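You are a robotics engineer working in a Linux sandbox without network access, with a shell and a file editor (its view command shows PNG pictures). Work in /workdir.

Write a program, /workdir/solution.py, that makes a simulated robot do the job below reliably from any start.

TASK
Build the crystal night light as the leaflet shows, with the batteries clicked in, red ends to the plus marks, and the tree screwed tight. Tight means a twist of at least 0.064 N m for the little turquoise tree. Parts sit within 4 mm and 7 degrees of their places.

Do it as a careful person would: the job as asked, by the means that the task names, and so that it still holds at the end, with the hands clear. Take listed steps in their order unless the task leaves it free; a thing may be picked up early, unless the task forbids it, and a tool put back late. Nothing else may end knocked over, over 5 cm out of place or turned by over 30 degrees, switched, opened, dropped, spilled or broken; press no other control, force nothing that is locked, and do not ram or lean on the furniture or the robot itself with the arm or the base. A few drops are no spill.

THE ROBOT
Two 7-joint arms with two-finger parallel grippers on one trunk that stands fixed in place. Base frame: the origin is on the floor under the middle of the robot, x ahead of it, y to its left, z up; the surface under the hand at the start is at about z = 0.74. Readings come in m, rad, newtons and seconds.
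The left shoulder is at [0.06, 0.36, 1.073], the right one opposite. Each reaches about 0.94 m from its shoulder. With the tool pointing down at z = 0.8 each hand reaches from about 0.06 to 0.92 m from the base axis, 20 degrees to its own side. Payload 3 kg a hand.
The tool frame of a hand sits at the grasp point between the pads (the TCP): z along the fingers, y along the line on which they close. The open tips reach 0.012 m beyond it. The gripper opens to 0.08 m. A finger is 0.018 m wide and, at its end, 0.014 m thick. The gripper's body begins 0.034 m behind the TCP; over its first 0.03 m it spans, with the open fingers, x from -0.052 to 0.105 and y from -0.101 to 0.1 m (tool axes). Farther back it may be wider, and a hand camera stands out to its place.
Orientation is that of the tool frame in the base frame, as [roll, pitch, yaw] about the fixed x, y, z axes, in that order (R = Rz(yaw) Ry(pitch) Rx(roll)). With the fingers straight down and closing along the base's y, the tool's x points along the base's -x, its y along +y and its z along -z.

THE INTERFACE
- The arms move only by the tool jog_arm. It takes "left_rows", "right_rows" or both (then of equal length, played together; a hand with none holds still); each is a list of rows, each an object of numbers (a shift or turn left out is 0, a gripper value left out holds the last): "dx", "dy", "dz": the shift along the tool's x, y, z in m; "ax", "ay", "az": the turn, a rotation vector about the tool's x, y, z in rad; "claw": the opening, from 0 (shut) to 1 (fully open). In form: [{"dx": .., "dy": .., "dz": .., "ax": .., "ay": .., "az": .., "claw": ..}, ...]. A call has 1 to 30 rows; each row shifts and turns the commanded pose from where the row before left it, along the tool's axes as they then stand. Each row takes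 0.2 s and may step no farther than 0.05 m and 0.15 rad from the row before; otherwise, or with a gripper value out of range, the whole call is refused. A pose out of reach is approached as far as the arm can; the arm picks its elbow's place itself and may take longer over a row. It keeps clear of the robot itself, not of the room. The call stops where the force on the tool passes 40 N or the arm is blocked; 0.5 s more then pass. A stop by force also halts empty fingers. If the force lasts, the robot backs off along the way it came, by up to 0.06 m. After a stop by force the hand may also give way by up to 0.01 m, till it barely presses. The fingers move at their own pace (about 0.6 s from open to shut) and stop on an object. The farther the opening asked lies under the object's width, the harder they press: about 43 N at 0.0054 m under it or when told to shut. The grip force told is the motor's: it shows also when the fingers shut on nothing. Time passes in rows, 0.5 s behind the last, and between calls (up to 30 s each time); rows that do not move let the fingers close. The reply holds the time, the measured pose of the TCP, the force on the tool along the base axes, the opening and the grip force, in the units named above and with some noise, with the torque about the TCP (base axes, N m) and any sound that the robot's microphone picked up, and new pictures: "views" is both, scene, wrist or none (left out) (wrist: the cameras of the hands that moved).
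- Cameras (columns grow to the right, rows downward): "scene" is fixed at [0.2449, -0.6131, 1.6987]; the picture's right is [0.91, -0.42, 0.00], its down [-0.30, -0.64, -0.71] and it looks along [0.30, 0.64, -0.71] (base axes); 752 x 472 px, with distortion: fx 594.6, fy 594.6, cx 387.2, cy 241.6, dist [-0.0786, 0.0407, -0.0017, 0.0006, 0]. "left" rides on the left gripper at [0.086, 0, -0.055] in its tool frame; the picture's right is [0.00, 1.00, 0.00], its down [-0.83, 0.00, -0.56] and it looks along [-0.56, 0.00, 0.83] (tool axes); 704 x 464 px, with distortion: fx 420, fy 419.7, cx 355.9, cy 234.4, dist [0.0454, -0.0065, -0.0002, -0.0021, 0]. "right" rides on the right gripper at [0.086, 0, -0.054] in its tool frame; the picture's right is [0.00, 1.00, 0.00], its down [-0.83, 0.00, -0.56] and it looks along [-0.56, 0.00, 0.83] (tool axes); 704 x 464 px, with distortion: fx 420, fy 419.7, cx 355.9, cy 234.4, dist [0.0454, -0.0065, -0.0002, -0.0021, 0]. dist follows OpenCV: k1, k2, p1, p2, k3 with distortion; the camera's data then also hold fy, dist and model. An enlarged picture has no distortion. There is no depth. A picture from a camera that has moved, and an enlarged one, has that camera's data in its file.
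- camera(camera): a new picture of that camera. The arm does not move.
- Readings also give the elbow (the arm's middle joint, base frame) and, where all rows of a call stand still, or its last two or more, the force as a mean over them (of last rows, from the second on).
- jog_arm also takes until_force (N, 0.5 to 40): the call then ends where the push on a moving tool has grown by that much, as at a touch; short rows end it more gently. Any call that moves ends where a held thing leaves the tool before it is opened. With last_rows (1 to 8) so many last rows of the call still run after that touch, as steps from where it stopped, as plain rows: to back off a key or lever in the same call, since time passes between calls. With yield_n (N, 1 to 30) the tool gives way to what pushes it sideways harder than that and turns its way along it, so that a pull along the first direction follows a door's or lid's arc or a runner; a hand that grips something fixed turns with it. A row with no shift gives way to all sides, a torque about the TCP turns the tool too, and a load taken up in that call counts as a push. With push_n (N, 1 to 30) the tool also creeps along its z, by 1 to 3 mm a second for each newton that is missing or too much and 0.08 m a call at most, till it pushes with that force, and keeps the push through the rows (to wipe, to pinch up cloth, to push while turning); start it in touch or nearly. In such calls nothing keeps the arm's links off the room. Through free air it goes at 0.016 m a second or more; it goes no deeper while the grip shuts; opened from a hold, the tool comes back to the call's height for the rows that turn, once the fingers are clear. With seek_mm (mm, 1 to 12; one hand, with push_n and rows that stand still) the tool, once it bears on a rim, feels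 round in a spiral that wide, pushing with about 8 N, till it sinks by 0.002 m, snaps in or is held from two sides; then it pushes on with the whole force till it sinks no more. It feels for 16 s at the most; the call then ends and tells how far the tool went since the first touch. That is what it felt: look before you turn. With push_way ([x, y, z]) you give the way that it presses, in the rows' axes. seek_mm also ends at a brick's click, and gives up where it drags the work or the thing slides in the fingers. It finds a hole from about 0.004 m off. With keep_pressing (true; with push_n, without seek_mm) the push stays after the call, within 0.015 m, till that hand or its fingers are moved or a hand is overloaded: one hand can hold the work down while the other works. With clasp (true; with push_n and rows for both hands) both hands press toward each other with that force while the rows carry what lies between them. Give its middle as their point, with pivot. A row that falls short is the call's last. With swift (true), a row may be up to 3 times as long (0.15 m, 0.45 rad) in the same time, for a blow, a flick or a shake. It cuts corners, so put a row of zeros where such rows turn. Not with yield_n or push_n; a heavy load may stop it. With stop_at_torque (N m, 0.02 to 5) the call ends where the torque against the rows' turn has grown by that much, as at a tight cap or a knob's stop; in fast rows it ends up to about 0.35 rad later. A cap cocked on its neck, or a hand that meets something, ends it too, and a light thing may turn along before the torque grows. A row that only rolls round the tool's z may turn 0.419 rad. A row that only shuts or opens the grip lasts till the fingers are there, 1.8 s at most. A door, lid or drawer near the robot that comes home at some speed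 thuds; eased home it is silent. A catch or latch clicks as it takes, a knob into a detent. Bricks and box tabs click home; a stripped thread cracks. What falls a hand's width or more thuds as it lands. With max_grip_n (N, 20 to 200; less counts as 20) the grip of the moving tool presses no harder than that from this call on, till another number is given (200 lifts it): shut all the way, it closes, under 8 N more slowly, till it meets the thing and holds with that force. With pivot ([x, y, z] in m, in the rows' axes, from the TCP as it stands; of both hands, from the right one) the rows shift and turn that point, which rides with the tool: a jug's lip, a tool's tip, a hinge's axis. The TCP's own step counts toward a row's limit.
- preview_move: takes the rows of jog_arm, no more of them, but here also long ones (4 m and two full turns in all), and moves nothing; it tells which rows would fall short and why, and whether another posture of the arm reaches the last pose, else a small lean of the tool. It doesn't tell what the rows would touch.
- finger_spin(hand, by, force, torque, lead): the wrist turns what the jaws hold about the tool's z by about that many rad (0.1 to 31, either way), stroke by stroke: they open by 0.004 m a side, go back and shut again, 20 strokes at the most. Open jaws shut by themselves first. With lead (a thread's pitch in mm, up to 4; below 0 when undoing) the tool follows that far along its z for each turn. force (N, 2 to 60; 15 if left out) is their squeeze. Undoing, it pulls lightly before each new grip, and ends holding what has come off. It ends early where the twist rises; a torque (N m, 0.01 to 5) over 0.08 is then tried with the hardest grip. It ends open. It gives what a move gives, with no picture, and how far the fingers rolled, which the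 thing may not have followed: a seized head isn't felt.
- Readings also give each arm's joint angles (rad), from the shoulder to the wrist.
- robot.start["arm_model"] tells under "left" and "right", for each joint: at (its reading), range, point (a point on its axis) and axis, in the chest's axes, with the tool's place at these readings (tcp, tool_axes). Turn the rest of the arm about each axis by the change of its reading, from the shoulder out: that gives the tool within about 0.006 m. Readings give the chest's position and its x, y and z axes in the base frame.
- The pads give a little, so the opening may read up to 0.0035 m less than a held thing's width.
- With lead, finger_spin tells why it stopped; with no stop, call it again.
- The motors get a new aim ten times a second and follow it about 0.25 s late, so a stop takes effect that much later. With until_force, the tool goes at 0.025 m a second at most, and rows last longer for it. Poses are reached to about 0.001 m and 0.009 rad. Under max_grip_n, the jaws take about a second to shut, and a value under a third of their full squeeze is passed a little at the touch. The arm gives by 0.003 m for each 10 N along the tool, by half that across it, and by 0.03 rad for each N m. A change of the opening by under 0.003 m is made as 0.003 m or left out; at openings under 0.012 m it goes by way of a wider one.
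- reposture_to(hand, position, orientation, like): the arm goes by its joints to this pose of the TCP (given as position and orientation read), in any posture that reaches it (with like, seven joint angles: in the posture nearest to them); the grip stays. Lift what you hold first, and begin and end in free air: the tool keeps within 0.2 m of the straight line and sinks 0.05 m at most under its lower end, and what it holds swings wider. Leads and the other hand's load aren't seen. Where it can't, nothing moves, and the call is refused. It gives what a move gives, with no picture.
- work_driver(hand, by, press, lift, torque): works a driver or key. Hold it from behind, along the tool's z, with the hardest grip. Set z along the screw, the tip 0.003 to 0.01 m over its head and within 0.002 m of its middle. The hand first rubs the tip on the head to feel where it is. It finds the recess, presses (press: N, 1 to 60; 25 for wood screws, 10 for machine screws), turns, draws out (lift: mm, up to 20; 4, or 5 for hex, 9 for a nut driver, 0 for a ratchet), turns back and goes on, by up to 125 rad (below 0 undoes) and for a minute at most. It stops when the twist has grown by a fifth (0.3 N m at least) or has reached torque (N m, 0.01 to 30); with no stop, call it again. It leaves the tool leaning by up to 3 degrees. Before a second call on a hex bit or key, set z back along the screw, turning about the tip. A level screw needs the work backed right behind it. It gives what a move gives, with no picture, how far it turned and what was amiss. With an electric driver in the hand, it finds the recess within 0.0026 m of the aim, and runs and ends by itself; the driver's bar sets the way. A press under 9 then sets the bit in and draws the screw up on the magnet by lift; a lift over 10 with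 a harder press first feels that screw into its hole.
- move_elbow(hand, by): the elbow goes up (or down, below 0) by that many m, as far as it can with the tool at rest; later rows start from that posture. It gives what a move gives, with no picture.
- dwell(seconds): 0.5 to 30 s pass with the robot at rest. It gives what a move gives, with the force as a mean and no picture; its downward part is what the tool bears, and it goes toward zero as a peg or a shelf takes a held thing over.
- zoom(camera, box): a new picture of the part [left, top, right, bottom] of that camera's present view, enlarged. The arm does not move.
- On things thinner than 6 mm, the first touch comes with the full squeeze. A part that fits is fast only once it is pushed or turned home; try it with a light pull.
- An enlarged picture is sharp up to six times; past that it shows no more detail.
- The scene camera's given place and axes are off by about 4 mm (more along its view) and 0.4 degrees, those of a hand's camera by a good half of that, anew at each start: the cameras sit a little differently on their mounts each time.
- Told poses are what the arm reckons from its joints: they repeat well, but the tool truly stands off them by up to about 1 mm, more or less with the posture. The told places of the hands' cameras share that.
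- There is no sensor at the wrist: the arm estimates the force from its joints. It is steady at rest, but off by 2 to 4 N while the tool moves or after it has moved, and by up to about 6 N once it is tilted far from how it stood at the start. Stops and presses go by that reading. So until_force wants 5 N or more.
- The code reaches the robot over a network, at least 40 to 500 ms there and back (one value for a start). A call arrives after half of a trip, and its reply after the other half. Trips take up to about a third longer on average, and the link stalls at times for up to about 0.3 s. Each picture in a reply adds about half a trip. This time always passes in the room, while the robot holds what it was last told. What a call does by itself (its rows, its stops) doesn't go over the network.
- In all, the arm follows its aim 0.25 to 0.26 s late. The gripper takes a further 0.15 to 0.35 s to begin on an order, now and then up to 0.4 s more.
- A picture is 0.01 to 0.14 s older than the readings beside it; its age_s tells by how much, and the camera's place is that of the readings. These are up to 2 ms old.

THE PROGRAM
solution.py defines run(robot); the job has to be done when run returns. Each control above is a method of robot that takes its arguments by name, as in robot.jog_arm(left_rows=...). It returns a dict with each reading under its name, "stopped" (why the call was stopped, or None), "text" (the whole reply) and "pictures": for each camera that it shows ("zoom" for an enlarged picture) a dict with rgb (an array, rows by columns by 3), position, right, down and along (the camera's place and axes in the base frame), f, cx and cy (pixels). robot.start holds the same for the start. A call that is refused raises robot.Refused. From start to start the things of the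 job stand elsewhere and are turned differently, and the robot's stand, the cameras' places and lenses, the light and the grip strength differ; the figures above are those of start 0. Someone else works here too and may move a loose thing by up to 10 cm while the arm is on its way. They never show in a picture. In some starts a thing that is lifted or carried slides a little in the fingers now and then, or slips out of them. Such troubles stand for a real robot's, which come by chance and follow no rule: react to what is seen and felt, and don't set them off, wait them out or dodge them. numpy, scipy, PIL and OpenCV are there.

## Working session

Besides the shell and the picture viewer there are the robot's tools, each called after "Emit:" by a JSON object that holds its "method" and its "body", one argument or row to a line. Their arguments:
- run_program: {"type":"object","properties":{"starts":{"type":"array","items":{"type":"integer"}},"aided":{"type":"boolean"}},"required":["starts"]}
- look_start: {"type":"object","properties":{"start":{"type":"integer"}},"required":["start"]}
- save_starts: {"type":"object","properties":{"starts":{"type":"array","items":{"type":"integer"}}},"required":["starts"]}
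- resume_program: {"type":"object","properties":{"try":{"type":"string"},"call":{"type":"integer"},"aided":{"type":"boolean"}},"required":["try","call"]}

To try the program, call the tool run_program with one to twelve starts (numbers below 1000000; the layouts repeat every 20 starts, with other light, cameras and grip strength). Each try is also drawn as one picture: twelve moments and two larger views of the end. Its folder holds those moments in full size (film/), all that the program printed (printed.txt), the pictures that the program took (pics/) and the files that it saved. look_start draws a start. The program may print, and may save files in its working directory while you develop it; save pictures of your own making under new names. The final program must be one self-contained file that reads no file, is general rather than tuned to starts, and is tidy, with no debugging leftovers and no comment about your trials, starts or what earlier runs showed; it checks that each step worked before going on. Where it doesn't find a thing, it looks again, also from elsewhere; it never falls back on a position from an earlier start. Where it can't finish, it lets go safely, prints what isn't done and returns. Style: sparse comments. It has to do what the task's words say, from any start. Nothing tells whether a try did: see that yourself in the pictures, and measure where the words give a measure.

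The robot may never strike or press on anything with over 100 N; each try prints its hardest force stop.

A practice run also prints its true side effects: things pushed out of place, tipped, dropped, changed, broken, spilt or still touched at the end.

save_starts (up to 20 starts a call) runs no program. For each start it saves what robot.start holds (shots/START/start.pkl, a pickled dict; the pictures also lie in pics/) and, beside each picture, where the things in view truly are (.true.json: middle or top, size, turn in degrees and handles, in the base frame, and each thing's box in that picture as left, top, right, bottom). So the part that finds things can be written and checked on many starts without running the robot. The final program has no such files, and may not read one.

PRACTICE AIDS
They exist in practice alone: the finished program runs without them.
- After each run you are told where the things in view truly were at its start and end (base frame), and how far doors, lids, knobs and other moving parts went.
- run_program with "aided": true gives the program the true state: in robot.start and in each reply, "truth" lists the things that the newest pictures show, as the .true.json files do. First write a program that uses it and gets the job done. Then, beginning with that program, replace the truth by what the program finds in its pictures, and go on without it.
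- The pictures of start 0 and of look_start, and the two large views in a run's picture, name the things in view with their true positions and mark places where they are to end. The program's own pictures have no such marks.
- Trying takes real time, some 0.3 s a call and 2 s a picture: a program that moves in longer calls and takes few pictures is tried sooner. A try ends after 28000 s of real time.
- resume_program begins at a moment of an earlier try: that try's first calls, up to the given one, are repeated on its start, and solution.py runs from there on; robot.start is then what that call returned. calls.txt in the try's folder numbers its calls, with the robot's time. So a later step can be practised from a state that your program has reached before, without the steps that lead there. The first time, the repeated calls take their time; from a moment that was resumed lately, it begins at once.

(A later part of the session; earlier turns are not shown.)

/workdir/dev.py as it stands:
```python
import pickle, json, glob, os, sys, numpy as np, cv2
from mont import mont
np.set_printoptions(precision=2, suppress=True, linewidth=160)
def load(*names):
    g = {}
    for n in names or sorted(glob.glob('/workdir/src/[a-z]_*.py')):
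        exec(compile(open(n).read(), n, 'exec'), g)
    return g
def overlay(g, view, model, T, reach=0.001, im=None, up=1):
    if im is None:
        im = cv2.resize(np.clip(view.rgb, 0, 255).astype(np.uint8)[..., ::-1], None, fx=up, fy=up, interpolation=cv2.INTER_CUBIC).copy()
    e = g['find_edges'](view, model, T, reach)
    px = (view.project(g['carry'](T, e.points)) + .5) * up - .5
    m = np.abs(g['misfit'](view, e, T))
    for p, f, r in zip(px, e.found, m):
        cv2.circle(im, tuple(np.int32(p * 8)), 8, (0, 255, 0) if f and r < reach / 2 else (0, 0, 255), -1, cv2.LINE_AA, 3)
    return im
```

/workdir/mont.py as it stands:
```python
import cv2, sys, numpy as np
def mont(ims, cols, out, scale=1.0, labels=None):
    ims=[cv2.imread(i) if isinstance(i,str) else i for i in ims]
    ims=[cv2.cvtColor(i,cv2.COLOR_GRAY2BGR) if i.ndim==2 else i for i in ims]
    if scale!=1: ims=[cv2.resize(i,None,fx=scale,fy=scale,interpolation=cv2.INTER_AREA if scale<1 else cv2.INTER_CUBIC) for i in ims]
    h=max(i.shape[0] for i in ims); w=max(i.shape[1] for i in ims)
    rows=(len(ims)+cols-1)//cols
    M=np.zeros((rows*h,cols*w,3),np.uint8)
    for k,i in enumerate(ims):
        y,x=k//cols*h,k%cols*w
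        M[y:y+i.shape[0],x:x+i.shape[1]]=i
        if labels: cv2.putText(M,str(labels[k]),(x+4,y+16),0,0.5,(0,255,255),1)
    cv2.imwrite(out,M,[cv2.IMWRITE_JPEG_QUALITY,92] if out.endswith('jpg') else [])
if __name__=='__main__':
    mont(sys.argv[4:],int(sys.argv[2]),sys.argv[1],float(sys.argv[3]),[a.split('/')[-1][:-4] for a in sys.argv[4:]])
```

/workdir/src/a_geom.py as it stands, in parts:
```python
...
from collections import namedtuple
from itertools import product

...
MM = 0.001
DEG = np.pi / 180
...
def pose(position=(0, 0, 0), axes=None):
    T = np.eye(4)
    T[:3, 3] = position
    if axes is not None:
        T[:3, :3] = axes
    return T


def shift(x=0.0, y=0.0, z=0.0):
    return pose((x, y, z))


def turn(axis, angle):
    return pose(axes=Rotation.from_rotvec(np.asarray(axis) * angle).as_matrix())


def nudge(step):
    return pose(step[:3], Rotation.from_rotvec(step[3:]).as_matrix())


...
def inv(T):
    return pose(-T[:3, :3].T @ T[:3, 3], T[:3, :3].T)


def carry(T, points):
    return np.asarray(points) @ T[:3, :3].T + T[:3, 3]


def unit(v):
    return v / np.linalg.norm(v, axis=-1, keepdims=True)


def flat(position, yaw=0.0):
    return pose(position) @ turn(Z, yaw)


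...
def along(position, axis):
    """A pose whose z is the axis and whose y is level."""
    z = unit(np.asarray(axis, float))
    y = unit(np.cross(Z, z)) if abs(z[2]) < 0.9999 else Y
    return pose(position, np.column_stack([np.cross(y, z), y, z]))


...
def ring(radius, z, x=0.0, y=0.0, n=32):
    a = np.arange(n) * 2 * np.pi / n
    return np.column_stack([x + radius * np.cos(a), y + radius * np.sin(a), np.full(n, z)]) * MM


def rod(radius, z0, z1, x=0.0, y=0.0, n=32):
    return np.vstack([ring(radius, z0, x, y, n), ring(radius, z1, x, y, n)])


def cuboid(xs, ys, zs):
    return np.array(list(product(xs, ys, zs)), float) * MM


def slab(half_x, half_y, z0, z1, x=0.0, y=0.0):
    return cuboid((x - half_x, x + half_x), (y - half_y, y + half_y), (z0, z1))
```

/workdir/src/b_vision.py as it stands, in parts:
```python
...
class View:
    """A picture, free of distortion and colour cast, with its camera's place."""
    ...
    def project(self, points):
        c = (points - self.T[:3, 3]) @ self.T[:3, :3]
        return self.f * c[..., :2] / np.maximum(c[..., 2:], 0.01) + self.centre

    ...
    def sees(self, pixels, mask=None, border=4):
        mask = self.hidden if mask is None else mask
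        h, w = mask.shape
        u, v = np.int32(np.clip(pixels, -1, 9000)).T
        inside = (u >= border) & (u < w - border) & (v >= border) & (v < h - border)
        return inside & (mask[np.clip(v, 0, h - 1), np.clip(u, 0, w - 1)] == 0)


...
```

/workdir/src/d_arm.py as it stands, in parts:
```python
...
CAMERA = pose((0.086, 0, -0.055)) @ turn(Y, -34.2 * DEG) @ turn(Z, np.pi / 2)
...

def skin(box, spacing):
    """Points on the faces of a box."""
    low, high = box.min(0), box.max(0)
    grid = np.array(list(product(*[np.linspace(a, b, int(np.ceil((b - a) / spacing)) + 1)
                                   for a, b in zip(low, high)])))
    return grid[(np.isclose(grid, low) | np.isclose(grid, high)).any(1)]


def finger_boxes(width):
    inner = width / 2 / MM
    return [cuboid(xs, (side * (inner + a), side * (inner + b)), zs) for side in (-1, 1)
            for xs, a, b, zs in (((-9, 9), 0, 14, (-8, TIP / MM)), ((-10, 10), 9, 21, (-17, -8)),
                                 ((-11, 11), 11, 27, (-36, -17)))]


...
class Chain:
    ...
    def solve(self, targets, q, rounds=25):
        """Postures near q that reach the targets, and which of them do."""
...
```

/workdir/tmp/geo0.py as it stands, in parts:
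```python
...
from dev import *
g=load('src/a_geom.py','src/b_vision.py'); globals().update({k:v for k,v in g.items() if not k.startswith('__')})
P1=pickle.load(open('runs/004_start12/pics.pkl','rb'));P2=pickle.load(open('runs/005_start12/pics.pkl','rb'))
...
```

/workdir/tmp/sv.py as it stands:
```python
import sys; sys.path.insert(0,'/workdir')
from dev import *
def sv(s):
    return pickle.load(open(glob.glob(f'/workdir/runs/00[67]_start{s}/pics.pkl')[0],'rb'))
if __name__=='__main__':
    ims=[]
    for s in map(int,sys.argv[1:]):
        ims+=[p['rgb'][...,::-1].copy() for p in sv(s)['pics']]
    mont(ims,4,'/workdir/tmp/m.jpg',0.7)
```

```bash
cd /workdir; cat > tmp/col.py <<'E'
import sys; sys.path.insert(0,'/workdir'); sys.path.insert(0,'/workdir/tmp')
from dev import *; from sv import sv
g=load(); globals().update(g)
from collections import defaultdict
S=defaultdict(list); ims=[]
xs,ys=np.meshgrid(np.arange(1.0,0.1,-0.002),np.arange(0.8,-0.4,-0.002),indexing='ij')
G=np.dstack([xs,ys,np.full_like(xs,0.74)])
for s in range(20):
    d=sv(s)
    vs=[View(p,np.eye(4),(1,1,1)) for p in d['pics']]
    pts=G[(xs>.4)&(xs<.62)&(ys>-.05)&(ys<.45)][::7]
    out=[]
    for v in vs:
        px=v.project(pts); ok=v.sees(px); c=v.rgb[np.int32(px[ok,1]),np.int32(px[ok,0])]
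        out.append(np.r_[np.median(c/c.mean(1,keepdims=True),0),np.median(c.mean(1))])
    print(s,*np.round(out,2).tolist())
    gains=1/np.median(out,0)[:3]
    vs=[View(p,np.eye(4),gains) for p in d['pics']]
    T={}
    for t in d['truth']: T[(t['name'],*np.round(t['centre'],2))]=t
    for t in T.values():
        F=flat(t['centre'],t['yaw']*DEG); n=t['name']
        P={'rose quartz crystal':dict(pink=(0,0,0)),'blue battery':dict(blue=(-.01,0,.003),red=(.019,0,.003)),'green lamp board':dict(green=(0.03,0,-.004)),'lamp cover':dict(white=(.035,0,.014),brass=(.007,0,.027)),'clear case':dict(knob=(0,0,.082)),'weighted lamp base':dict(plinth=(.058,0,-.007),plate=(0,.015,-.002)),'crystal block':dict(block=(0,0,.009)),'battery rest':dict(rest=(0,0,.007)),'stand shelf':dict(shelf=(0,0,0))}.get(n,{})
        for k,p in P.items():
            for v in vs:
                px=v.project(carry(F,np.array([p])))
                if v.sees(px)[0] and px[0,1]<330: S[k].append(v.rgb[int(px[0,1]+.5),int(px[0,0]+.5)])
    if s<10:
        o=[cv2.remap(v.rgb,*np.float32(v.project(G)).transpose(2,0,1),cv2.INTER_LINEAR) for v in vs]
        if s in(2,5,9): ims+=[np.uint8(np.clip(i,0,255))[...,::-1] for i in o]
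for k,c in S.items():
    c=np.array(c); m=c.mean(1,keepdims=True)
    print(k,len(c),'med',np.median(c,0),'chroma p10',np.percentile(c/m,10,0),'p90',np.percentile(c/m,90,0))
mont(ims,4,'tmp/m.jpg',0.7)
E
python tmp/col.py
```

```text
0 [1.0499999523162842, 1.0, 0.9399999976158142, 103.37000274658203] [1.0299999713897705, 1.0, 0.9599999785423279, 112.93000030517578] [1.0299999713897705, 1.0, 0.9599999785423279, 117.72000122070312] [1.0399999618530273, 1.0, 0.9599999785423279, 114.1500015258789]
1 [1.059999942779541, 1.0, 0.9399999976158142, 120.70999908447266] [1.059999942779541, 1.0, 0.9399999976158142, 125.98999786376953] [1.0700000524520874, 1.0, 0.9399999976158142, 116.11000061035156] [1.059999942779541, 1.0, 0.9399999976158142, 125.48999786376953]
2 [1.0199999809265137, 1.0, 0.9900000095367432, 104.63999938964844] [1.0199999809265137, 1.0, 0.9900000095367432, 119.08000183105469] [1.0099999904632568, 1.0, 0.9900000095367432, 118.43000030517578] [1.0199999809265137, 1.0, 0.9900000095367432, 104.68000030517578]
3 [1.0199999809265137, 1.0, 0.9700000286102295, 110.88999938964844] [1.0299999713897705, 1.0, 0.9599999785423279, 116.75] [1.0299999713897705, 1.0, 0.9700000286102295, 116.8499984741211] [1.0299999713897705, 1.0, 0.9700000286102295, 124.05000305175781]
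4 [1.0299999713897705, 1.0, 0.9700000286102295, 122.91999816894531] [1.0399999618530273, 1.0, 0.9700000286102295, 112.12000274658203] [1.0399999618530273, 1.0, 0.9700000286102295, 102.75] [1.0299999713897705, 1.0, 0.9700000286102295, 117.08000183105469]
5 [1.0399999618530273, 1.0, 0.9599999785423279, 110.27999877929688] [1.0399999618530273, 1.0, 0.9599999785423279, 119.20999908447266] [1.0399999618530273, 1.0, 0.9599999785423279, 117.02999877929688] [1.0499999523162842, 1.0, 0.9599999785423279, 128.72000122070312]
6 [1.0399999618530273, 1.0, 0.9599999785423279, 130.02999877929688] [1.0499999523162842, 1.0, 0.949999988079071, 120.48999786376953] [1.0399999618530273, 1.0, 0.9599999785423279, 115.7699966430664] [1.0399999618530273, 1.0, 0.9599999785423279, 128.89999389648438]
7 [0.9700000286102295, 1.0, 1.0199999809265137, 99.94999694824219] [0.9800000190734863, 1.0, 1.0199999809265137, 98.2699966430664] [0.9800000190734863, 1.0, 1.0199999809265137, 93.8499984741211] [0.9800000190734863, 1.0, 1.0199999809265137, 101.69000244140625]
8 [1.0299999713897705, 1.0, 0.9700000286102295, 102.20999908447266] [1.0199999809265137, 0.9900000095367432, 0.9800000190734863, 109.12000274658203] [1.0199999809265137, 0.9900000095367432, 0.9900000095367432, 124.08000183105469] [1.0199999809265137, 0.9900000095367432, 0.9800000190734863, 111.0999984741211]
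9 [1.0700000524520874, 0.9900000095367432, 0.9300000071525574, 104.30000305175781] [1.059999942779541, 1.0, 0.9399999976158142, 114.04000091552734] [1.059999942779541, 0.9900000095367432, 0.9399999976158142, 111.63999938964844] [1.059999942779541, 0.9900000095367432, 0.9399999976158142, 114.62000274658203]
10 [1.059999942779541, 1.0, 0.9399999976158142, 101.54000091552734] [1.0399999618530273, 1.0, 0.9599999785423279, 118.7699966430664] [1.0399999618530273, 1.0, 0.9599999785423279, 115.77999877929688] [1.0399999618530273, 1.0, 0.949999988079071, 113.38999938964844]
11 [1.059999942779541, 1.0, 0.9399999976158142, 114.58000183105469] [1.059999942779541, 1.0, 0.9399999976158142, 119.91000366210938] [1.059999942779541, 1.0, 0.9399999976158142, 113.1500015258789] [1.059999942779541, 1.0, 0.9399999976158142, 115.18000030517578]
12 [1.0499999523162842, 1.0099999904632568, 0.9399999976158142, 103.86000061035156] [1.0399999618530273, 1.0, 0.949999988079071, 108.48999786376953] [1.0299999713897705, 1.0, 0.9599999785423279, 110.25] [1.0399999618530273, 1.0, 0.949999988079071, 109.37999725341797]
13 [1.0099999904632568, 1.0, 0.9900000095367432, 98.12000274658203] [1.0099999904632568, 1.0, 1.0, 110.19000244140625] [1.0099999904632568, 1.0, 1.0, 119.30000305175781] [1.0099999904632568, 1.0, 0.9900000095367432, 117.11000061035156]
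14 [1.0499999523162842, 1.0, 0.949999988079071, 106.88999938964844] [1.0399999618530273, 1.0, 0.9599999785423279, 108.62999725341797] [1.0399999618530273, 1.0, 0.9599999785423279, 107.66999816894531] [1.0399999618530273, 1.0, 0.9599999785423279, 114.4000015258789]
15 [1.0700000524520874, 1.0199999809265137, 0.8999999761581421, 99.55000305175781] [1.0700000524520874, 1.0199999809265137, 0.8999999761581421, 101.62000274658203] [1.0700000524520874, 1.0199999809265137, 0.8999999761581421, 110.31999969482422] [1.0700000524520874, 1.0199999809265137, 0.9100000262260437, 125.04000091552734]
16 [1.0299999713897705, 1.0, 0.9700000286102295, 107.68000030517578] [1.0399999618530273, 1.0, 0.9700000286102295, 97.3499984741211] [1.0299999713897705, 1.0, 0.9700000286102295, 108.8499984741211] [1.0299999713897705, 1.0, 0.9700000286102295, 96.98999786376953]
17 [1.0499999523162842, 0.9900000095367432, 0.9599999785423279, 132.4600067138672] [1.0499999523162842, 0.9900000095367432, 0.949999988079071, 105.93000030517578] [1.0499999523162842, 0.9900000095367432, 0.9599999785423279, 122.45999908447266] [1.0499999523162842, 0.9900000095367432, 0.9599999785423279, 122.36000061035156]
18 [1.0099999904632568, 1.0099999904632568, 0.9900000095367432, 122.37000274658203] [1.0, 1.0099999904632568, 0.9900000095367432, 129.24000549316406] [1.0, 1.0, 0.9900000095367432, 132.0] [1.0099999904632568, 1.0, 0.9900000095367432, 135.82000732421875]
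19 [1.0299999713897705, 0.9900000095367432, 0.9599999785423279, 98.33000183105469] [1.0199999809265137, 0.9900000095367432, 0.9800000190734863, 106.54000091552734] [1.0299999713897705, 0.9900000095367432, 0.9800000190734863, 106.01000213623047] [1.0299999713897705, 0.9900000095367432, 0.9700000286102295, 121.0]
plinth 45 med [66.14 47.92 37.61] chroma p10 [1.27 0.94 0.7 ] p90 [1.36 0.96 0.77]
plate 45 med [31.38 30.19 29.83] chroma p10 [1.01 0.98 0.96] p90 [1.05 1.01 1.  ]
green 40 med [31.51 89.13 48.46] chroma p10 [0.53 1.54 0.84] p90 [0.6  1.6  0.87]
white 29 med [170.55 168.91 160.88] chroma p10 [1.01 1.   0.95] p90 [1.04 1.01 0.99]
brass 25 med [132.37  97.61  24.25] chroma p10 [1.51 1.13 0.24] p90 [1.61 1.15 0.35]
pink 149 med [173.55 116.12 130.69] chroma p10 [1.18 0.81 0.91] p90 [1.28 0.85 0.97]
blue 111 med [ 42.62  88.03 153.85] chroma p10 [0.42 0.92 1.58] p90 [0.5  0.94 1.65]
red 106 med [176.31  47.02  35.98] chroma p10 [1.71 0.51 0.37] p90 [2.12 0.68 0.6 ]
block 38 med [143.56 106.53  68.33] chroma p10 [1.31 1.   0.63] p90 [1.37 1.01 0.68]
rest 40 med [146.81 111.95  74.93] chroma p10 [1.3  1.   0.66] p90 [1.33 1.01 0.7 ]
shelf 55 med [192.02 167.32 117.73] chroma p10 [1.19 1.05 0.71] p90 [1.23 1.06 0.76]
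knob 11 med [152.09 113.35  32.  ] chroma p10 [1.52 1.13 0.31] p90 [1.55 1.15 0.34]
```

View /workdir/tmp/m.jpg

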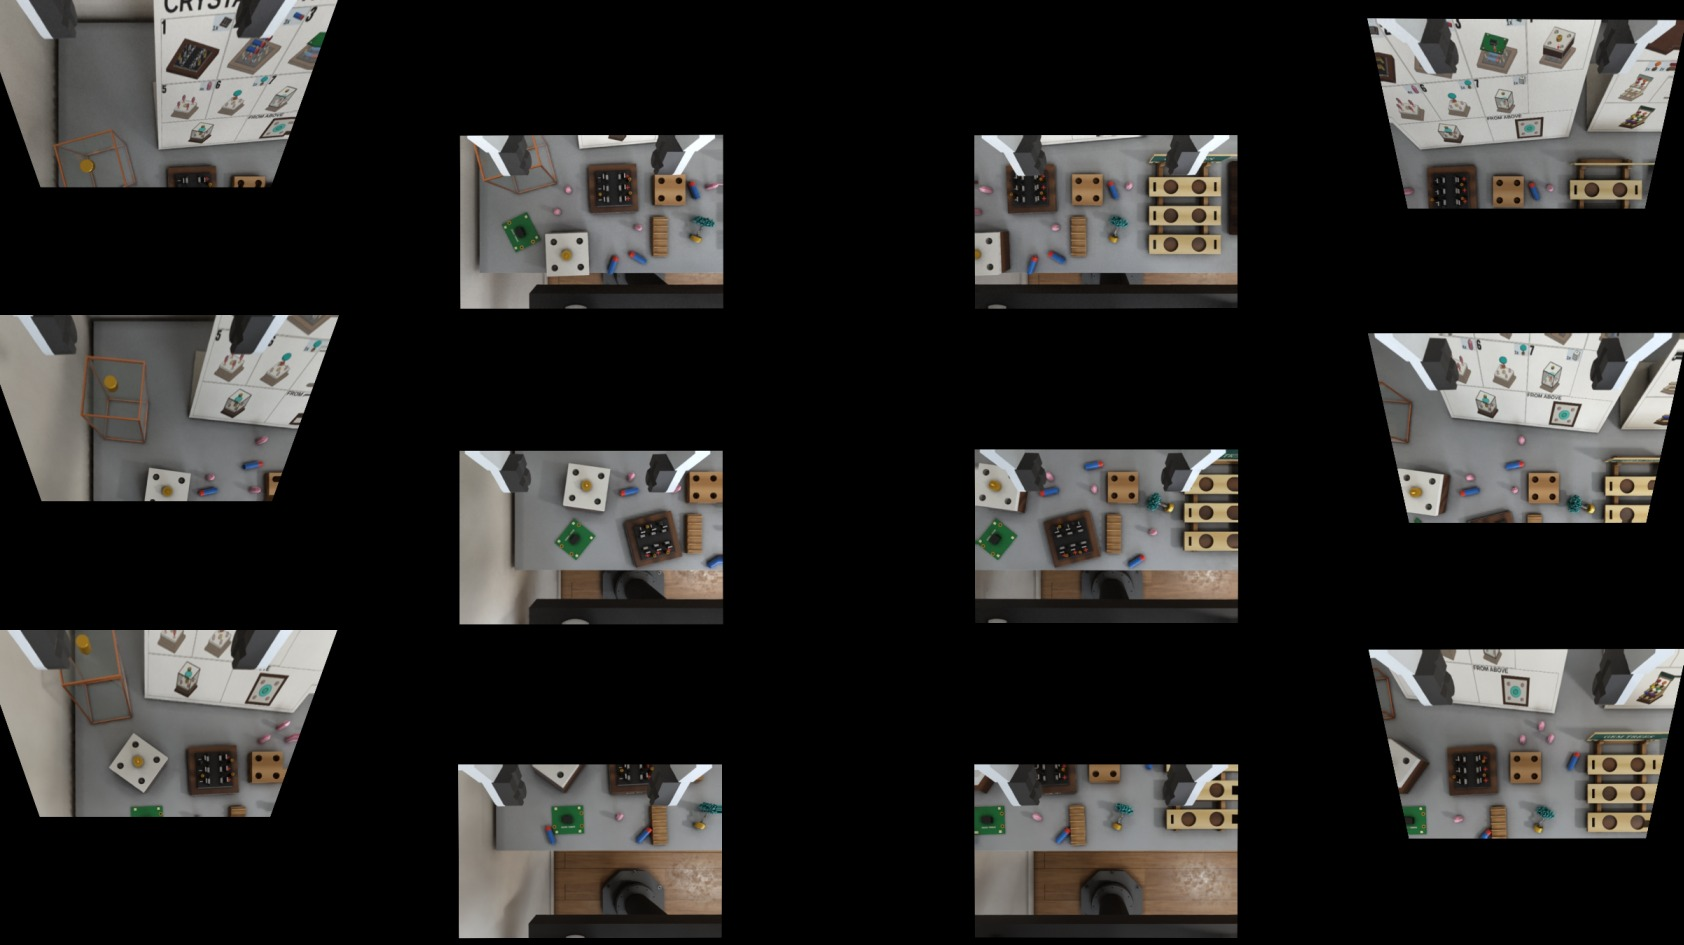

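```bash
cd /workdir; cp -r src tmp/src_v0; python - <<'E'
s=open('src/a_geom.py').read()
s+='''

def grid(xs, ys, zs):
    return np.stack(np.meshgrid(xs, ys, zs, indexing='ij'), -1).reshape(-1, 3) * MM


def skin(solid, spacing):
    """Points on the faces of a cuboid."""
    low, high = solid.min(0), solid.max(0)
    points = grid(*[np.linspace(a, b, int(np.ceil((b - a) / spacing)) + 1) / MM for a, b in zip(low, high)])
    return points[(np.isclose(points, low) | np.isclose(points, high)).any(1)]


class Box:
    def __init__(self, solid, T, grow=0.0):
        self.centre, self.axes = carry(T, solid.mean(0)), T[:3, :3]
        self.half = np.ptp(solid, axis=0) / 2 + grow

    def gap(self, points):
        d = np.abs((points - self.centre) @ self.axes) - self.half
        return np.linalg.norm(np.maximum(d, 0), axis=-1) + np.minimum(d.max(-1), 0)

    def hides(self, points, eye):
        start, way = (eye - self.centre) @ self.axes, (points - eye) @ self.axes + 1e-12
        a, b = (-self.half - start) / way, (self.half - start) / way
        enter, leave = np.minimum(a, b).max(-1), np.maximum(a, b).min(-1)
        return (enter < leave) & (leave > 0) & (enter < 1)
'''
s=s.replace('''def cuboid(xs, ys, zs):
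    return np.array(list(product(xs, ys, zs)), float) * MM
''','''def grid(xs, ys, zs):
    return np.stack(np.meshgrid(xs, ys, zs, indexing='ij'), -1).reshape(-1, 3) * MM
''').replace('return cuboid(','return grid(')
i=s.rindex('def grid'); j=s.index('def skin')
s=s[:i]+s[j:]
open('src/a_geom.py','w').write(s)
E
cat > src/b_vision.py <<'E'


# ---------------------------------------------------------------- pictures

# Colour mixes that rise where a picture passes into a shape of that colour.
TONES = {
    'light': (0.33, 0.34, 0.33), 'dark': (-0.33, -0.34, -0.33), 'white': (0, 0, 1),
    'blue': (-1, 0, 1), 'red': (1, -0.7, -0.3), 'green': (-0.8, 1, -0.2),
    'pink': (0.8, -1.6, 0.8), 'brass': (0.4, 0.6, -1), 'wood': (1, 0, -1),
    'copper': (1, -0.8, -0.2), 'gold': (1, 0, 0),
}

# Colours by each channel's share of the mean, and that mean against the table's.
COLOURS = {
    'blue': lambda r, g, b, v: (b > 1.3) & (r < 0.85) & (b > g + 0.35) & (v > 0.25),
    'red': lambda r, g, b, v: (r > 1.45) & (g < 0.8) & (v > 0.25),
    'green': lambda r, g, b, v: (g > 1.3) & (b < g - 0.45),
    'teal': lambda r, g, b, v: (r < 0.8) & (g > 1.08) & (np.abs(b - g) < 0.33),
    'pink': lambda r, g, b, v: (r > 1.08) & (g < 0.93) & (b > g + 0.02) & (v > 0.5),
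    'brass': lambda r, g, b, v: (b < 0.58) & (g > 1.02) & (r > 1.25),
    'copper': lambda r, g, b, v: (r > 1.14) & (g < 0.99) & (b < g - 0.04) & (v > 0.5),
    'walnut': lambda r, g, b, v: (r > 1.13) & (g < 1) & (b < g) & (v < 0.7),
    'wood': lambda r, g, b, v: (r > 1.2) & (g > 0.96) & (g < 1.04) & (b < 0.8) & (v > 0.6),
    'pale': lambda r, g, b, v: (r > 1.1) & (g > 1.03) & (b > 0.6) & (b < 0.85) & (v > 0.95),
    'white': lambda r, g, b, v: (np.abs(r - b) < 0.2) & (v > 1.22),
    'grey': lambda r, g, b, v: (np.abs(r - b) < 0.16) & (np.abs(g - 1) < 0.05) & (v > 0.5) & (v < 1.22),
    'black': lambda r, g, b, v: (np.abs(r - b) < 0.3) & (v < 0.55),
}

# A convex shape (or, with loop, an outline in order). Solid ones hide what lies behind them.
Shape = namedtuple('Shape', 'points tone solid loop', defaults=(False, False))
Edges = namedtuple('Edges', 'points normals targets found')


def pick_pixels(image, pixels):
    h, w = image.shape[:2]
    return image[np.int32(np.clip(pixels[..., 1] + 0.5, 0, h - 1)), np.int32(np.clip(pixels[..., 0] + 0.5, 0, w - 1))]


class View:
    """A picture, free of distortion, with its camera's place and the boxes that ride in front of it."""

    def __init__(self, picture, mount, blockers):
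        axes = np.column_stack([picture['right'], picture['down'], picture['along']])
        self.told = pose(picture['position'], Rotation.from_matrix(axes).as_matrix())
        self.T = self.told @ mount
        self.f = picture['f']
        self.centre = np.array([picture['cx'], picture['cy']]) - 0.5
        rgb = np.asarray(picture['rgb'], np.float32)
        if picture.get('dist') is not None:
            K = np.array([[self.f, 0, self.centre[0]], [0, self.f, self.centre[1]], [0, 0, 1]])
            lens = K.copy()
            lens[1, 1] = picture.get('fy', self.f)
            maps = cv2.initUndistortRectifyMap(lens, np.asarray(picture['dist'], float), None, K,
                                               rgb.shape[1::-1], cv2.CV_32FC1)
            rgb = cv2.remap(rgb, *maps, cv2.INTER_CUBIC, borderMode=cv2.BORDER_REPLICATE)
        self.rgb = cv2.GaussianBlur(rgb, (0, 0), 0.8)
        self.blockers = blockers
        self.layers = {}

    def balance(self, grey):
        """Scales the channels so that this colour becomes an even 115."""
        self.rgb *= np.float32(115 / grey)
        self.layers.clear()

    def colour(self, name):
        if 'shares' not in self.layers:
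            mean = self.rgb.mean(2) + 1
            self.layers['shares'] = [*np.moveaxis((self.rgb + 1) / mean[..., None], 2, 0), mean / 115]
        if ('colour', name) not in self.layers:
            self.layers['colour', name] = COLOURS[name](*self.layers['shares'])
        return self.layers['colour', name]

    def tone(self, name, distance):
        if name == 'teal':
            size = 2 * int(4 * MM * self.f / distance) + 1
            round_brush = cv2.getStructuringElement(cv2.MORPH_ELLIPSE, (size, size))
            crown = cv2.morphologyEx(np.uint8(self.colour(name)), cv2.MORPH_CLOSE, round_brush)
            return cv2.blur(np.float32(crown) * 15 * size, (size // 2 | 1,) * 2)
        if name not in self.layers:
            self.layers[name] = self.rgb @ np.float32(TONES[name])
        return self.layers[name]

    def depth(self, points):
        return (points - self.T[:3, 3]) @ self.T[:3, 2]

    def project(self, points):
        c = (points - self.T[:3, 3]) @ self.T[:3, :3]
        return self.f * c[..., :2] / np.maximum(c[..., 2:], 0.01) + self.centre

    def on_plane(self, pixels, z):
        d = (pixels - self.centre) / self.f
        rays = np.column_stack([d, np.ones(len(d))]) @ self.T[:3, :3].T
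        return self.T[:3, 3] + rays * (z - self.T[2, 3]) / np.minimum(rays[:, 2:], -0.02)

    def frames(self, pixels):
        return ((pixels > 4) & (pixels < np.array(self.rgb.shape[1::-1]) - 5)).all(-1)

    def sees(self, points, others=()):
        seen = self.frames(self.project(points))
        for box in (*self.blockers, *others):
            seen[seen] = ~box.hides(points[seen], self.T[:3, 3])
        return seen


def outline(view, shape, T):
    """Points along a shape's outline in a view, in the part's frame, and their normals in the picture."""
    pixels = view.project(carry(T, shape.points))
    a = np.arange(len(pixels)) if shape.loop else cv2.convexHull(np.float32(pixels), returnPoints=False).ravel()
    b = np.roll(a, -1)
    sides = pixels[b] - pixels[a]
    lengths = np.linalg.norm(sides, axis=1) + 1e-9
    ends = np.cumsum(lengths)
    n = int(np.clip(ends[-1] / 4, 12, 240))
    s = (np.arange(n) + 0.5) * ends[-1] / n
    k = np.searchsorted(ends, s)
    t = (1 - (ends[k] - s) / lengths[k])[:, None]
    sense = np.sign(np.sum(pixels[a, 0] * sides[:, 1] - pixels[a, 1] * sides[:, 0])) or 1
    return shape.points[a[k]] * (1 - t) + shape.points[b[k]] * t, sense * sides[k, ::-1] * (1, -1) / lengths[k, None]


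def visible_outline(view, model, T, others):
    """The model's outline where nothing hides it: points, normals and tones."""
    ranks = [(not s.solid, np.linalg.norm(carry(T, s.points.mean(0)) - view.T[:3, 3])) for s in model]
    covered = np.zeros(view.rgb.shape[:2], np.uint8)
    pieces = [(np.zeros((0, 3)), np.zeros((0, 2)), np.zeros(0, str))]
    for i in sorted(range(len(model)), key=ranks.__getitem__):
        shape = model[i]
        corners = carry(T, shape.points)
        if view.depth(corners).min() < 0.02:
            continue
        if shape.tone:
            points, normals = outline(view, shape, T)
            free = pick_pixels(covered, view.project(carry(T, points))) == 0
            pieces.append((points[free], normals[free], np.full(free.sum(), shape.tone)))
        if shape.solid:
            hull = cv2.convexHull(np.int32(view.project(corners) + 0.5))
            cv2.fillConvexPoly(covered, hull, 1)
            cv2.polylines(covered, [hull], True, 1, 4)
    points, normals, tones = map(np.concatenate, zip(*pieces))
    seen = view.sees(carry(T, points), others)
    return points[seen], normals[seen], tones[seen]


def find_edges(view, model, T, reach, others):
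    """Looks, across the model's visible outline, for the colour steps that belong there."""
    points, normals, tones = visible_outline(view, model, T, others)
    pixels = view.project(carry(T, points))
    targets, found = np.sum(pixels * normals, 1), np.zeros(len(points), bool)
    for tone in set(tones):
        own = tones == tone
        distance = np.median(view.depth(carry(T, points[own])))
        span = int(np.clip(reach * view.f / distance, 2, 60))
        offsets = np.arange(-span - 4, span + 5, dtype=np.float32)
        lines = np.float32(pixels[own, None] + offsets[:, None] * normals[own, None])
        profile = cv2.remap(view.tone(tone, distance), lines[..., 0], lines[..., 1], cv2.INTER_LINEAR,
                            borderMode=cv2.BORDER_REPLICATE)
        fall = -gaussian_filter1d(profile, 1.0, order=1)
        k = np.argmax(fall[:, 4:-4] * (1 - 0.5 * (offsets[4:-4] / span) ** 2), 1) + 4
        before, peak, after = (fall[np.arange(len(k)), k + d] for d in (-1, 0, 1))
        fine = np.clip(0.5 * (after - before) / np.maximum(2 * peak - before - after, 1e-6), -1, 1)
        found[own] = (peak > max(2.0, 0.2 * np.percentile(peak, 75))) & (np.abs(fine) < 1)
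        targets[own] += offsets[k] + fine
    return Edges(points, normals, targets, found)


def misfit(view, edges, T):
    """How far each found edge lies from the model's, in m across the view."""
    world = carry(T, edges.points)
    pixels = np.sum(view.project(world) * edges.normals, 1) - edges.targets
    return pixels * view.depth(world) / view.f


def agreement(views, model, T, tolerance, others=()):
    """The share of the visible outline that is found where it should be."""
    good = []
    for view in views:
        edges = find_edges(view, model, T, 2 * tolerance, others)
        good.append(edges.found & (np.abs(misfit(view, edges, T)) < tolerance))
    good = np.concatenate(good)
    return good.sum() / (len(good) + 5)


def settle(errors, amount, reach):
    """A robust step toward small errors. The amounts are in units of how far each is likely to be off."""
    e = errors(amount)
    if len(e) < 6:
        return amount
    unity = np.eye(len(amount))
    J = np.column_stack([(errors(amount + d) - e) / 1e-3 for d in unity * 1e-3])
    change = np.zeros(len(amount))
    for scale in reach * np.array([1, 0.6, 0.4, 0.3, 0.25, 0.25, 0.25]):
        weights = (1 + ((e + J @ change) / scale) ** 2) ** -2 / (4 * scale) ** 2
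        change = -np.linalg.solve((J.T * weights) @ J + unity, (J.T * weights) @ e + amount)
    return amount + change


def fit(views, model, T, frame, play, reaches, others=()):
    """Moves the model onto its edges. play: how far it is likely off, along and about the frame's axes."""
    def placed(a):
        return frame @ nudge(a * play) @ inv(frame) @ T

    def errors(a):
        return np.concatenate([misfit(view, edges, placed(a))[edges.found] for view, edges in sets])

    amount = np.zeros(6)
    for reach in reaches:
        sets = [(view, find_edges(view, model, placed(amount), reach * MM, others)) for view in views]
        amount = settle(errors, amount, reach * MM)
    return placed(amount)


def leeway(level, height, tilt, yaw):
    return np.array([level * MM, level * MM, height * MM, tilt * DEG, tilt * DEG, yaw * DEG])
E
sed -i 's/cuboid(/grid(/g' src/d_arm.py src/c_parts.py
python - <<'E'
s=open('/workdir/src/d_arm.py').read()
i=s.index('def skin'); j=s.index('def finger_boxes')
open('/workdir/src/d_arm.py','w').write(s[:i]+s[j:])
E
cat > tmp/tt.py <<'E'
import sys; sys.path.insert(0,'/workdir'); sys.path.insert(0,'/workdir/tmp')
from sv import *
d=sv(2)
T={}
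for t in d['truth']+sv(19)['truth']+sv(14)['truth']+sv(6)['truth']+sv(9)['truth']: 
    if t['name'] not in T or t['tilt'] not in(0,T[t['name']]['tilt']): print(t)
    T[t['name']]=t
E
python tmp/tt.py | cut -c1-190 | sort | uniq
```

```text
{'name': 'battery rest', 'centre': [0.326, 0.125, 0.748], 'size': [0.04, 0.11, 0.016], 'yaw': -90.0, 'tilt': 0, 'foot_top_z': [0.74, 0.756]}
{'name': 'blue battery', 'centre': [0.241, -0.092, 0.747], 'size': [0.05, 0.014, 0.014], 'yaw': -85.0, 'tilt': 97, 'foot_top_z': [0.739, 0.755]}
{'name': 'blue battery', 'centre': [0.247, 0.255, 0.747], 'size': [0.05, 0.014, 0.014], 'yaw': -21.0, 'tilt': 100, 'foot_top_z': [0.739, 0.756]}
{'name': 'blue battery', 'centre': [0.364, -0.064, 0.747], 'size': [0.05, 0.014, 0.014], 'yaw': -6.0, 'tilt': 97, 'foot_top_z': [0.739, 0.755]}
{'name': 'blue battery', 'centre': [0.404, 0.107, 0.747], 'size': [0.05, 0.014, 0.014], 'yaw': -19.0, 'tilt': 100, 'foot_top_z': [0.739, 0.756]}
{'name': 'blue battery', 'centre': [0.414, 0.166, 0.747], 'size': [0.05, 0.014, 0.014], 'yaw': -44.0, 'tilt': 22, 'foot_top_z': [0.738, 0.756]}
{'name': 'blue battery', 'centre': [0.415, 0.428, 0.747], 'size': [0.05, 0.014, 0.014], 'yaw': 18.0, 'tilt': 31, 'foot_top_z': [0.737, 0.757]}
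{'name': 'clear case', 'centre': [0.518, 0.485, 0.822], 'size': [0.116, 0.116, 0.164], 'yaw': 105.0, 'tilt': 0, 'foot_top_z': [0.74, 0.904]}
{'name': 'crystal block', 'centre': [0.456, 0.1, 0.748], 'size': [0.084, 0.084, 0.017], 'yaw': -90.0, 'tilt': 0, 'foot_top_z': [0.74, 0.757]}
{'name': 'green lamp board', 'centre': [0.337, 0.516, 0.746], 'size': [0.09, 0.08, 0.012], 'yaw': -153.0, 'tilt': 0, 'foot_top_z': [0.74, 0.752]}
{'name': 'green sign', 'centre': [0.531, -0.165, 0.779], 'size': [0.194, 0.004, 0.05], 'yaw': -90.0, 'tilt': 0, 'foot_top_z': [0.754, 0.804]}
{'name': 'lamp cover', 'centre': [0.284, 0.378, 0.775], 'size': [0.108, 0.108, 0.071], 'yaw': -178.0, 'tilt': 0, 'foot_top_z': [0.74, 0.811]}
{'name': 'leaflet', 'centre': [0.687, 0.149, 0.873], 'size': [0.42, 0.193, 0.265], 'yaw': -85.0, 'tilt': 0, 'foot_top_z': [0.74, 1.005]}
{'name': 'little turquoise tree', 'centre': [0.347, 0.02, 0.761], 'size': [0.052, 0.052, 0.069], 'yaw': 95.0, 'tilt': 76, 'foot_top_z': [0.718, 0.805]}
{'name': 'little turquoise tree', 'centre': [0.463, 0.005, 0.761], 'size': [0.052, 0.052, 0.069], 'yaw': 89.0, 'tilt': 76, 'foot_top_z': [0.718, 0.805]}
{'name': 'little turquoise tree', 'centre': [0.561, -0.092, 0.761], 'size': [0.052, 0.052, 0.069], 'yaw': 95.0, 'tilt': 75, 'foot_top_z': [0.727, 0.795]}
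{'name': 'rose quartz crystal', 'centre': [0.351, 0.188, 0.759], 'size': [0.014, 0.016, 0.038], 'yaw': -12.0, 'tilt': 0, 'foot_top_z': [0.74, 0.778]}
{'name': 'rose quartz crystal', 'centre': [0.548, 0.012, 0.747], 'size': [0.014, 0.016, 0.038], 'yaw': -14.0, 'tilt': 90, 'foot_top_z': [0.74, 0.754]}
{'name': 'stand shelf', 'centre': [0.456, -0.265, 0.758], 'size': [0.194, 0.052, 0.009], 'yaw': -90.0, 'tilt': 0, 'foot_top_z': [0.754, 0.763]}
{'name': 'stepped side', 'centre': [0.533, -0.651, 0.85], 'size': [0.006, 0.192, 0.209], 'yaw': -90.0, 'tilt': 0, 'foot_top_z': [0.746, 0.955]}
{'name': 'walnut stand base', 'centre': [0.433, -0.4, 0.749], 'size': [0.2, 0.204, 0.018], 'yaw': -90.0, 'tilt': 0, 'foot_top_z': [0.74, 0.758]}
{'name': 'weighted lamp base', 'centre': [0.458, 0.256, 0.764], 'size': [0.132, 0.132, 0.048], 'yaw': -88.0, 'tilt': 0, 'foot_top_z': [0.74, 0.788]}
```

```bash
cd /workdir; cat > src/c_parts.py <<'E'


# ---------------------------------------------------------------- the kit (sizes in mm)

# A place for the fingers: the middle, the lines they may close on, the width there, how far below
# the middle the tips reach, and the cost of choosing it.
Hold = namedtuple('Hold', 'middle lines width reach cost')


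@dataclass(eq=False)
class Kind:
    name: str
    shapes: list                    # its outlines in pictures
    solids: list                    # cuboids to keep clear of
    spots: list                     # (colour, points) that tell it apart; the search starts from the first
    pitch: float                    # spacing of that search
    count: int = 1
    rests: tuple = (np.eye(4),)     # how it can lie on a level top
    heights: tuple = (0,)           # how high over the table that top can be
    yaws: tuple = (0, 90)           # the turns that look different
    holds: tuple = ()
    squeeze: float = 40

    def __post_init__(self):
        corners = np.vstack(self.solids)
        self.middle = (corners.min(0) + corners.max(0)) / 2
        self.skin = np.vstack([skin(solid, 10 * MM) for solid in self.solids])


BAYS = (0, -30, 30)
PINS = ((39, 18), (39, -18), (-39, -18))
SOCKETS = tuple(product((-33, 33), repeat=2))
PLINTH, BOARD_SEAT, BATTERY_SEAT, COVER_TOP, BOSS_TOP, SOCKET_DEPTH = 16.7, 41.4, 30, 49.5, 61.8, 10
ALL_ROUND = unit(ring(1, 0, n=24)[:12])


def rim(half_x, half_y, z, n=4):
    """Points round a rectangle, beginning at a corner."""
    t = np.linspace(-1, 1, n + 1)
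    points = grid(t * half_x, t * half_y, [z])
    return points[(np.abs(grid(t, t, [0])) > 0.99 * MM).any(1)]


def plus_mark(x, y, z):
    arm = np.array([(5.5, 1.25), (1.25, 1.25), (1.25, 5.5)])
    xy = np.vstack([arm @ np.linalg.matrix_power([[0, 1], [-1, 0]], k) for k in range(4)])
    return np.column_stack([xy + (x, y), np.full(12, z)]) * MM


def make_base():
    shapes = [Shape(slab(65.3, 65.3, 0.7, PLINTH), 'wood'),
              Shape(np.vstack([slab(48.2, 48.2, PLINTH, 19.5), slab(45.5, 45.5, 19.5, 21.7)]), 'blue')]
    solids = [slab(66, 66, 0, PLINTH), slab(48.5, 48.5, 0, 21.6), slab(4, 4, 0, BOARD_SEAT, -39, 18)]
    for y in BAYS:
        shapes += [Shape(plus_mark(37.4, y + 0.9, 21.7), 'red', loop=True),
                   Shape(slab(4.25, 1, 21.7, 21.7, -37.2, y), 'light')]
        for side in (-1, 1):
            shapes += [Shape(slab(1.45, 5.9, 21.7, 34.7, side * 27.6, y), None, True),
                       Shape(slab(1.45, 5.9, 34.7, 34.8, side * 27.6, y), 'light', True)]
            solids += [slab(3, 10.5, 0, 31, side * 17, y), slab(1.5, 6, 0, 34.7, side * 27.6, y)]
    for x, y in PINS:
        shapes += [Shape(rod(3.95, 21.7, BOARD_SEAT, x, y, 16), 'brass', True),
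                   Shape(rod(2, BOARD_SEAT, 48, x, y, 8), None, True)]
        solids += [slab(4, 4, 0, BOARD_SEAT, x, y), slab(2, 2, 0, 48, x, y)]
    shapes.append(Shape(rod(4, 21.7, BOARD_SEAT, -39, 18, 12), None, True))
    spots = [('walnut', rim(59, 59, PLINTH)), ('black', rim(44, 44, 21.7, 2)), ('red', grid([37.4], BAYS, [21.7]))]
    return Kind('base', shapes, solids, spots, 6, yaws=(0, 360))


def make_battery():
    shapes = [Shape(rod(7.16, -25.2, 12.5), 'blue', True), Shape(rod(7.16, 12.5, 23.5), 'red', True),
              Shape(rod(2.7, 23.5, 25.2, n=8), None, True)]
    spots = [('blue', grid([0], [0, -4, 4], (-6, -22, -14, 6))), ('red', grid([0], [0, -4, 4], (17, 21)))]
    holds = [Hold((0, 0, z), [Y], 14.3, reach, abs(z) / 8 + (6 - reach) / 2)
             for z in (0, -3, 3, -12, 12, -19, 19) for reach in (6, 4, 1.8)]
    holds += [Hold((0, 0, 0), [Z], 50.4, reach, 1.5 + (6 - reach) / 3) for reach in (6, 3.5, 1.5)]
    return Kind('battery', shapes, [slab(7, 7, -25.2, 25.2)], spots, 3.5, 3, (along((0, 0, 7.16 * MM), X),),
                (0, 6, 12, 18, 24, 30), (0, 360), holds)


def make_board():
    shapes = [Shape(slab(44.8, 39.7, 0, 1.9), 'green'), Shape(slab(12.7, 8.5, 1.9, 11.8), 'dark', True)]
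    shapes += [Shape(ring(5.2, 1.9, x, y), 'gold') for x, y in PINS]
    shapes += [Shape(slab(3.45, 3.45, 1.9, 3.2, x, y), 'gold', True) for x, y in SOCKETS]
    spots = [('green', np.vstack([rim(41.5, 36.5, 2, 2), grid((-20, 20), (-36, 36), [2]), grid([-39], [18], [2])])),
             ('black', slab(7, 4, 12, 12)), ('brass', np.vstack([ring(3.8, 2, x, y, 2) for x, y in PINS]))]
    holds = [Hold((0, 0, 7), [Y], 17, 3.8, 0), Hold((0, 0, 7), [X], 25.4, 3.8, 0.2)]
    return Kind('board', shapes, [slab(45, 40, 0, 1.8), slab(12.7, 8.5, 0, 11.8)], spots, 5,
                heights=(0, 16, 35), yaws=(0, 360), holds=holds)


def make_cover():
    shapes = [Shape(slab(53.9, 53.9, 37.6, COVER_TOP), 'white'), Shape(rod(11.9, COVER_TOP, BOSS_TOP), 'brass', True),
              Shape(rod(3, BOSS_TOP, 71, n=8), None, True)]
    shapes += [Shape(ring(8.5, COVER_TOP, x, y), 'dark') for x, y in SOCKETS]
    spots = [('brass', ring(7.5, BOSS_TOP, n=6)), ('white', rim(49, 49, COVER_TOP))]
    solids = [slab(54, 54, 0, COVER_TOP - 0.2), slab(10, 10, 0, BOSS_TOP - 0.2), slab(2.5, 2.5, 0, 71)]
    return Kind('cover', shapes, solids, spots, 4, heights=(0, PLINTH),
                holds=[Hold((0, 0, 56), ALL_ROUND, 23.8, 5.3, 0)], squeeze=70)


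def make_crystal():
    shapes = [Shape(np.vstack([rod(8, 0.3, 27, n=6), ring(0.5, 37.2, n=6)]), 'pink', True)]
    spots = [('pink', np.vstack([grid([0], [0], (17, 33)), rod(5, 3, 25, n=4)]))]
    lines = unit(ring(1, 0, n=12)[:6])
    holds = [Hold((0, 0, 19.5), lines[1::2], 13.9, 7, 0), Hold((0, 0, 19.5), lines[::2], 16, 6, 1.5)]
    lying = shift(z=6.93 * MM) @ turn(X, np.pi / 2)
    return Kind('crystal', shapes, [slab(7.5, 7, 0, 37.5)], spots, 3, 4, (np.eye(4), lying), (0, 17), (0, 360), holds)


def make_tree():
    crown = np.vstack([ring(24.5 * np.cos(a), 56.3 + 12 * np.sin(a), n=20) for a in np.linspace(-1.4, 1.4, 7)])
    shapes = [Shape(rod(12.7, 0.4, 11.6), 'brass', True), Shape(crown, 'teal', True),
              Shape(rod(3.5, 12, 46, n=8), None, True)]
    spots = [('teal', np.vstack([ring(0, 56, n=1), ring(17, 56, n=8)])), ('brass', ring(9, 6, n=8))]
    solids = [slab(11.5, 11.5, 0, 12), slab(4, 4, 0, 50), slab(22, 22, 45, 68)]
    lying = shift(z=12.3 * MM) @ turn(Y, 75.3 * DEG)
    return Kind('tree', shapes, solids, spots, 4, rests=(lying, np.eye(4)), yaws=(0, 360),
                holds=[Hold((0, 0, 56.3), ALL_ROUND, 50, 14, 0)], squeeze=50)


def make_case():
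    shapes = [Shape(rod(11.6, 150.5, 163.5), 'brass', True)]
    for a in (-56.6, 56.6):
        for z in (0, 141.2):
            shapes += [Shape(slab(55, 1.6, z, z + 3.3, 0, a), 'copper', True),
                       Shape(slab(1.6, 55, z, z + 3.3, a, 0), 'copper', True)]
        shapes += [Shape(slab(1.65, 1.65, 0, 144.5, a, b), 'copper', True) for b in (-56.7, 56.7)]
    spots = [('brass', ring(6, 163.5, n=6)), ('copper', np.vstack([rim(56.6, 56.6, 143), rim(56.6, 56.6, 72, 1)]))]
    return Kind('case', shapes, [slab(58.3, 58.3, 0, 144.5), slab(11, 11, 0, 164)], spots, 2.5, heights=(0, PLINTH),
                holds=[Hold((0, 0, 157), ALL_ROUND, 23.2, 10, 0)], squeeze=70)


def make_wood(name, half_x, half_y, height, yaws):
    solid = slab(half_x, half_y, 0, height)
    spots = [('wood', rim(half_x - 4, half_y - 4, height)), ('grey', rim(half_x + 13, half_y + 13, 0, 2))]
    return Kind(name, [Shape(solid, 'wood')], [solid], spots, 6, yaws=yaws)


def make_stand():
    shelves = [slab(26, 97, 14, 23, x) for x in (-78, 0, 78)]
    spots = [('pale', np.vstack([rim(21, 92, 23, 2) + (x * MM, 0, 0) for x in (-78, 0, 78)]))]
    return Kind('stand', [Shape(s, 'brass') for s in shelves], [slab(105, 97, 0, 23), slab(8, 97, 0, 64, 147)],
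                spots, 7, yaws=(0, 1))


def make_leaflet():
    """A folded card. The frame lies in the middle of its front's lower edge."""
    face = carry(turn(Y, LEAFLET_LEAN), grid([0], (-210, 210), (2, 282)))
    margin = grid([0], (200, 130, 60, -60, -130, -200), [9]), grid([0], (-202, 202), (50, 100))
    spots = [('white', carry(turn(Y, LEAFLET_LEAN), np.vstack(margin))),
             ('grey', np.vstack([grid([-10], np.linspace(-200, 200, 6), [0]), grid([-3], (-222, 222), [0])]))]
    steps = [grid((z * np.tan(LEAFLET_LEAN), 195), (-212, 212), (0, z + 20)) for z in range(0, 260, 20)]
    return Kind('leaflet', [Shape(face, 'light')], steps, spots, 12, 2, yaws=(-24, 25))


LEAFLET_LEAN = 20 * DEG
BASE, BATTERY, BOARD, COVER = make_base(), make_battery(), make_board(), make_cover()
CRYSTAL, TREE, CASE = make_crystal(), make_tree(), make_case()
LEAFLET, STAND = make_leaflet(), make_stand()
BLOCK, REST = make_wood('block', 42, 42, 17, (0, 90)), make_wood('rest', 55, 20, 16, (0, 180))
E
sed -i 's/^from itertools import product/from dataclasses import dataclass\nfrom itertools import product/' src/a_geom.py
cat > src/e_scene.py <<'E'


# ---------------------------------------------------------------- finding things

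@dataclass(eq=False)
class Thing:
    kind: Kind
    T: np.ndarray
    merit: float = 1.0

    @property
    def middle(self):
        return carry(self.T, self.kind.middle)

    def boxes(self, grow=0.0):
        return [Box(solid, self.T, grow) for solid in self.kind.solids]


def screens(things):
    """What can hide one thing from a camera: the others, unless they are clear."""
    return [box for thing in things if thing.kind not in (CASE, REST) for box in thing.boxes()]


def likeness(views, kind, poses, others=()):
    """For each pose, the share of the kind's spots in sight that have their colour."""
    hits, seen = np.zeros((2, len(poses)))
    for colour, spots in kind.spots:
        points = np.einsum('nij,kj->nki', poses[:, :3, :3], spots) + poses[:, None, :3, 3]
        for view in views:
            pixels = view.project(points)
            shown = view.frames(pixels) & pick_pixels(view.clear, pixels)
            for box in others:
                shown &= ~box.hides(points, view.T[:3, 3])
            seen += shown.sum(1)
            hits += (shown & pick_pixels(view.colour(colour), pixels)).sum(1)
    return hits / (seen + 0.15 * sum(len(spots) for _, spots in kind.spots))


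def guesses(views, kind, table, allowed):
    """Poses that put the kind's first spot on a pixel of its colour."""
    colour, spots = kind.spots[0]
    radius = max(np.linalg.norm(points[:, :2] - spots[0, :2], axis=1).max() for _, points in kind.spots)
    yaws = np.arange(*kind.yaws, np.clip(kind.pitch * MM / radius / DEG, 2.5, 12)) * DEG
    poses = []
    for rest, height in product(kind.rests, kind.heights):
        level = table + height * MM
        z = level + carry(rest, spots[0])[2]
        places = np.vstack([view.on_plane(np.argwhere(view.colour(colour) & view.clear)[:, ::-1], z) for view in views])
        cells, counts = np.unique(np.round(places[:, :2] / (kind.pitch * MM)), axis=0, return_counts=True)
        places = np.column_stack([cells * kind.pitch * MM, np.full(len(cells), z)])
        places = places[allowed(places) & (counts >= 0.3 * np.percentile(np.r_[counts, 1], 90))]
        for yaw in yaws:
            turned = np.tile(turn(Z, yaw) @ rest, (len(places), 1, 1))
            turned[:, :3, 3] = places - turned[:, :3, :3] @ spots[0]
            poses.append(turned)
    return np.concatenate(poses)
E
cat > tmp/fov.py <<'E'
import sys; sys.path.insert(0,'/workdir'); sys.path.insert(0,'/workdir/tmp')
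from sv import *
g=load(); globals().update(g)
ims=[]
for s in (9,15):
    d=sv(s)
    p=d['pics'][3]
    v=View(p,np.eye(4),[])
    tool=v.told@inv(CAMERA)
    v.blockers=[Box(b,tool,2*MM) for b in finger_boxes(0.08)]
    px=np.stack(np.meshgrid(np.arange(704),np.arange(464)),-1).reshape(-1,2)
    seen=v.sees(v.on_plane(px,0.74)).reshape(464,704)
    v.balance(np.median(v.rgb[(v.rgb.mean(2)>90)&(v.rgb.mean(2)<140)],0))
    im=np.uint8(np.clip(v.rgb,0,255))[...,::-1].copy(); im[~seen,1]//=2
    ims.append(im)
    lab=np.zeros_like(im)
    cols=dict(blue=(255,0,0),red=(0,0,255),green=(0,200,0),teal=(255,255,0),pink=(255,0,255),brass=(0,255,255),copper=(0,100,255),walnut=(30,50,110),wood=(80,150,200),pale=(160,230,230),white=(255,255,255),grey=(120,120,120),black=(50,50,50))
    for k in list(cols)[::-1]: lab[v.colour(k)]=cols[k]
    ims.append(lab)
mont(ims,2,'tmp/m.png',1)
E
python tmp/fov.py
```

```text
(no output)
```

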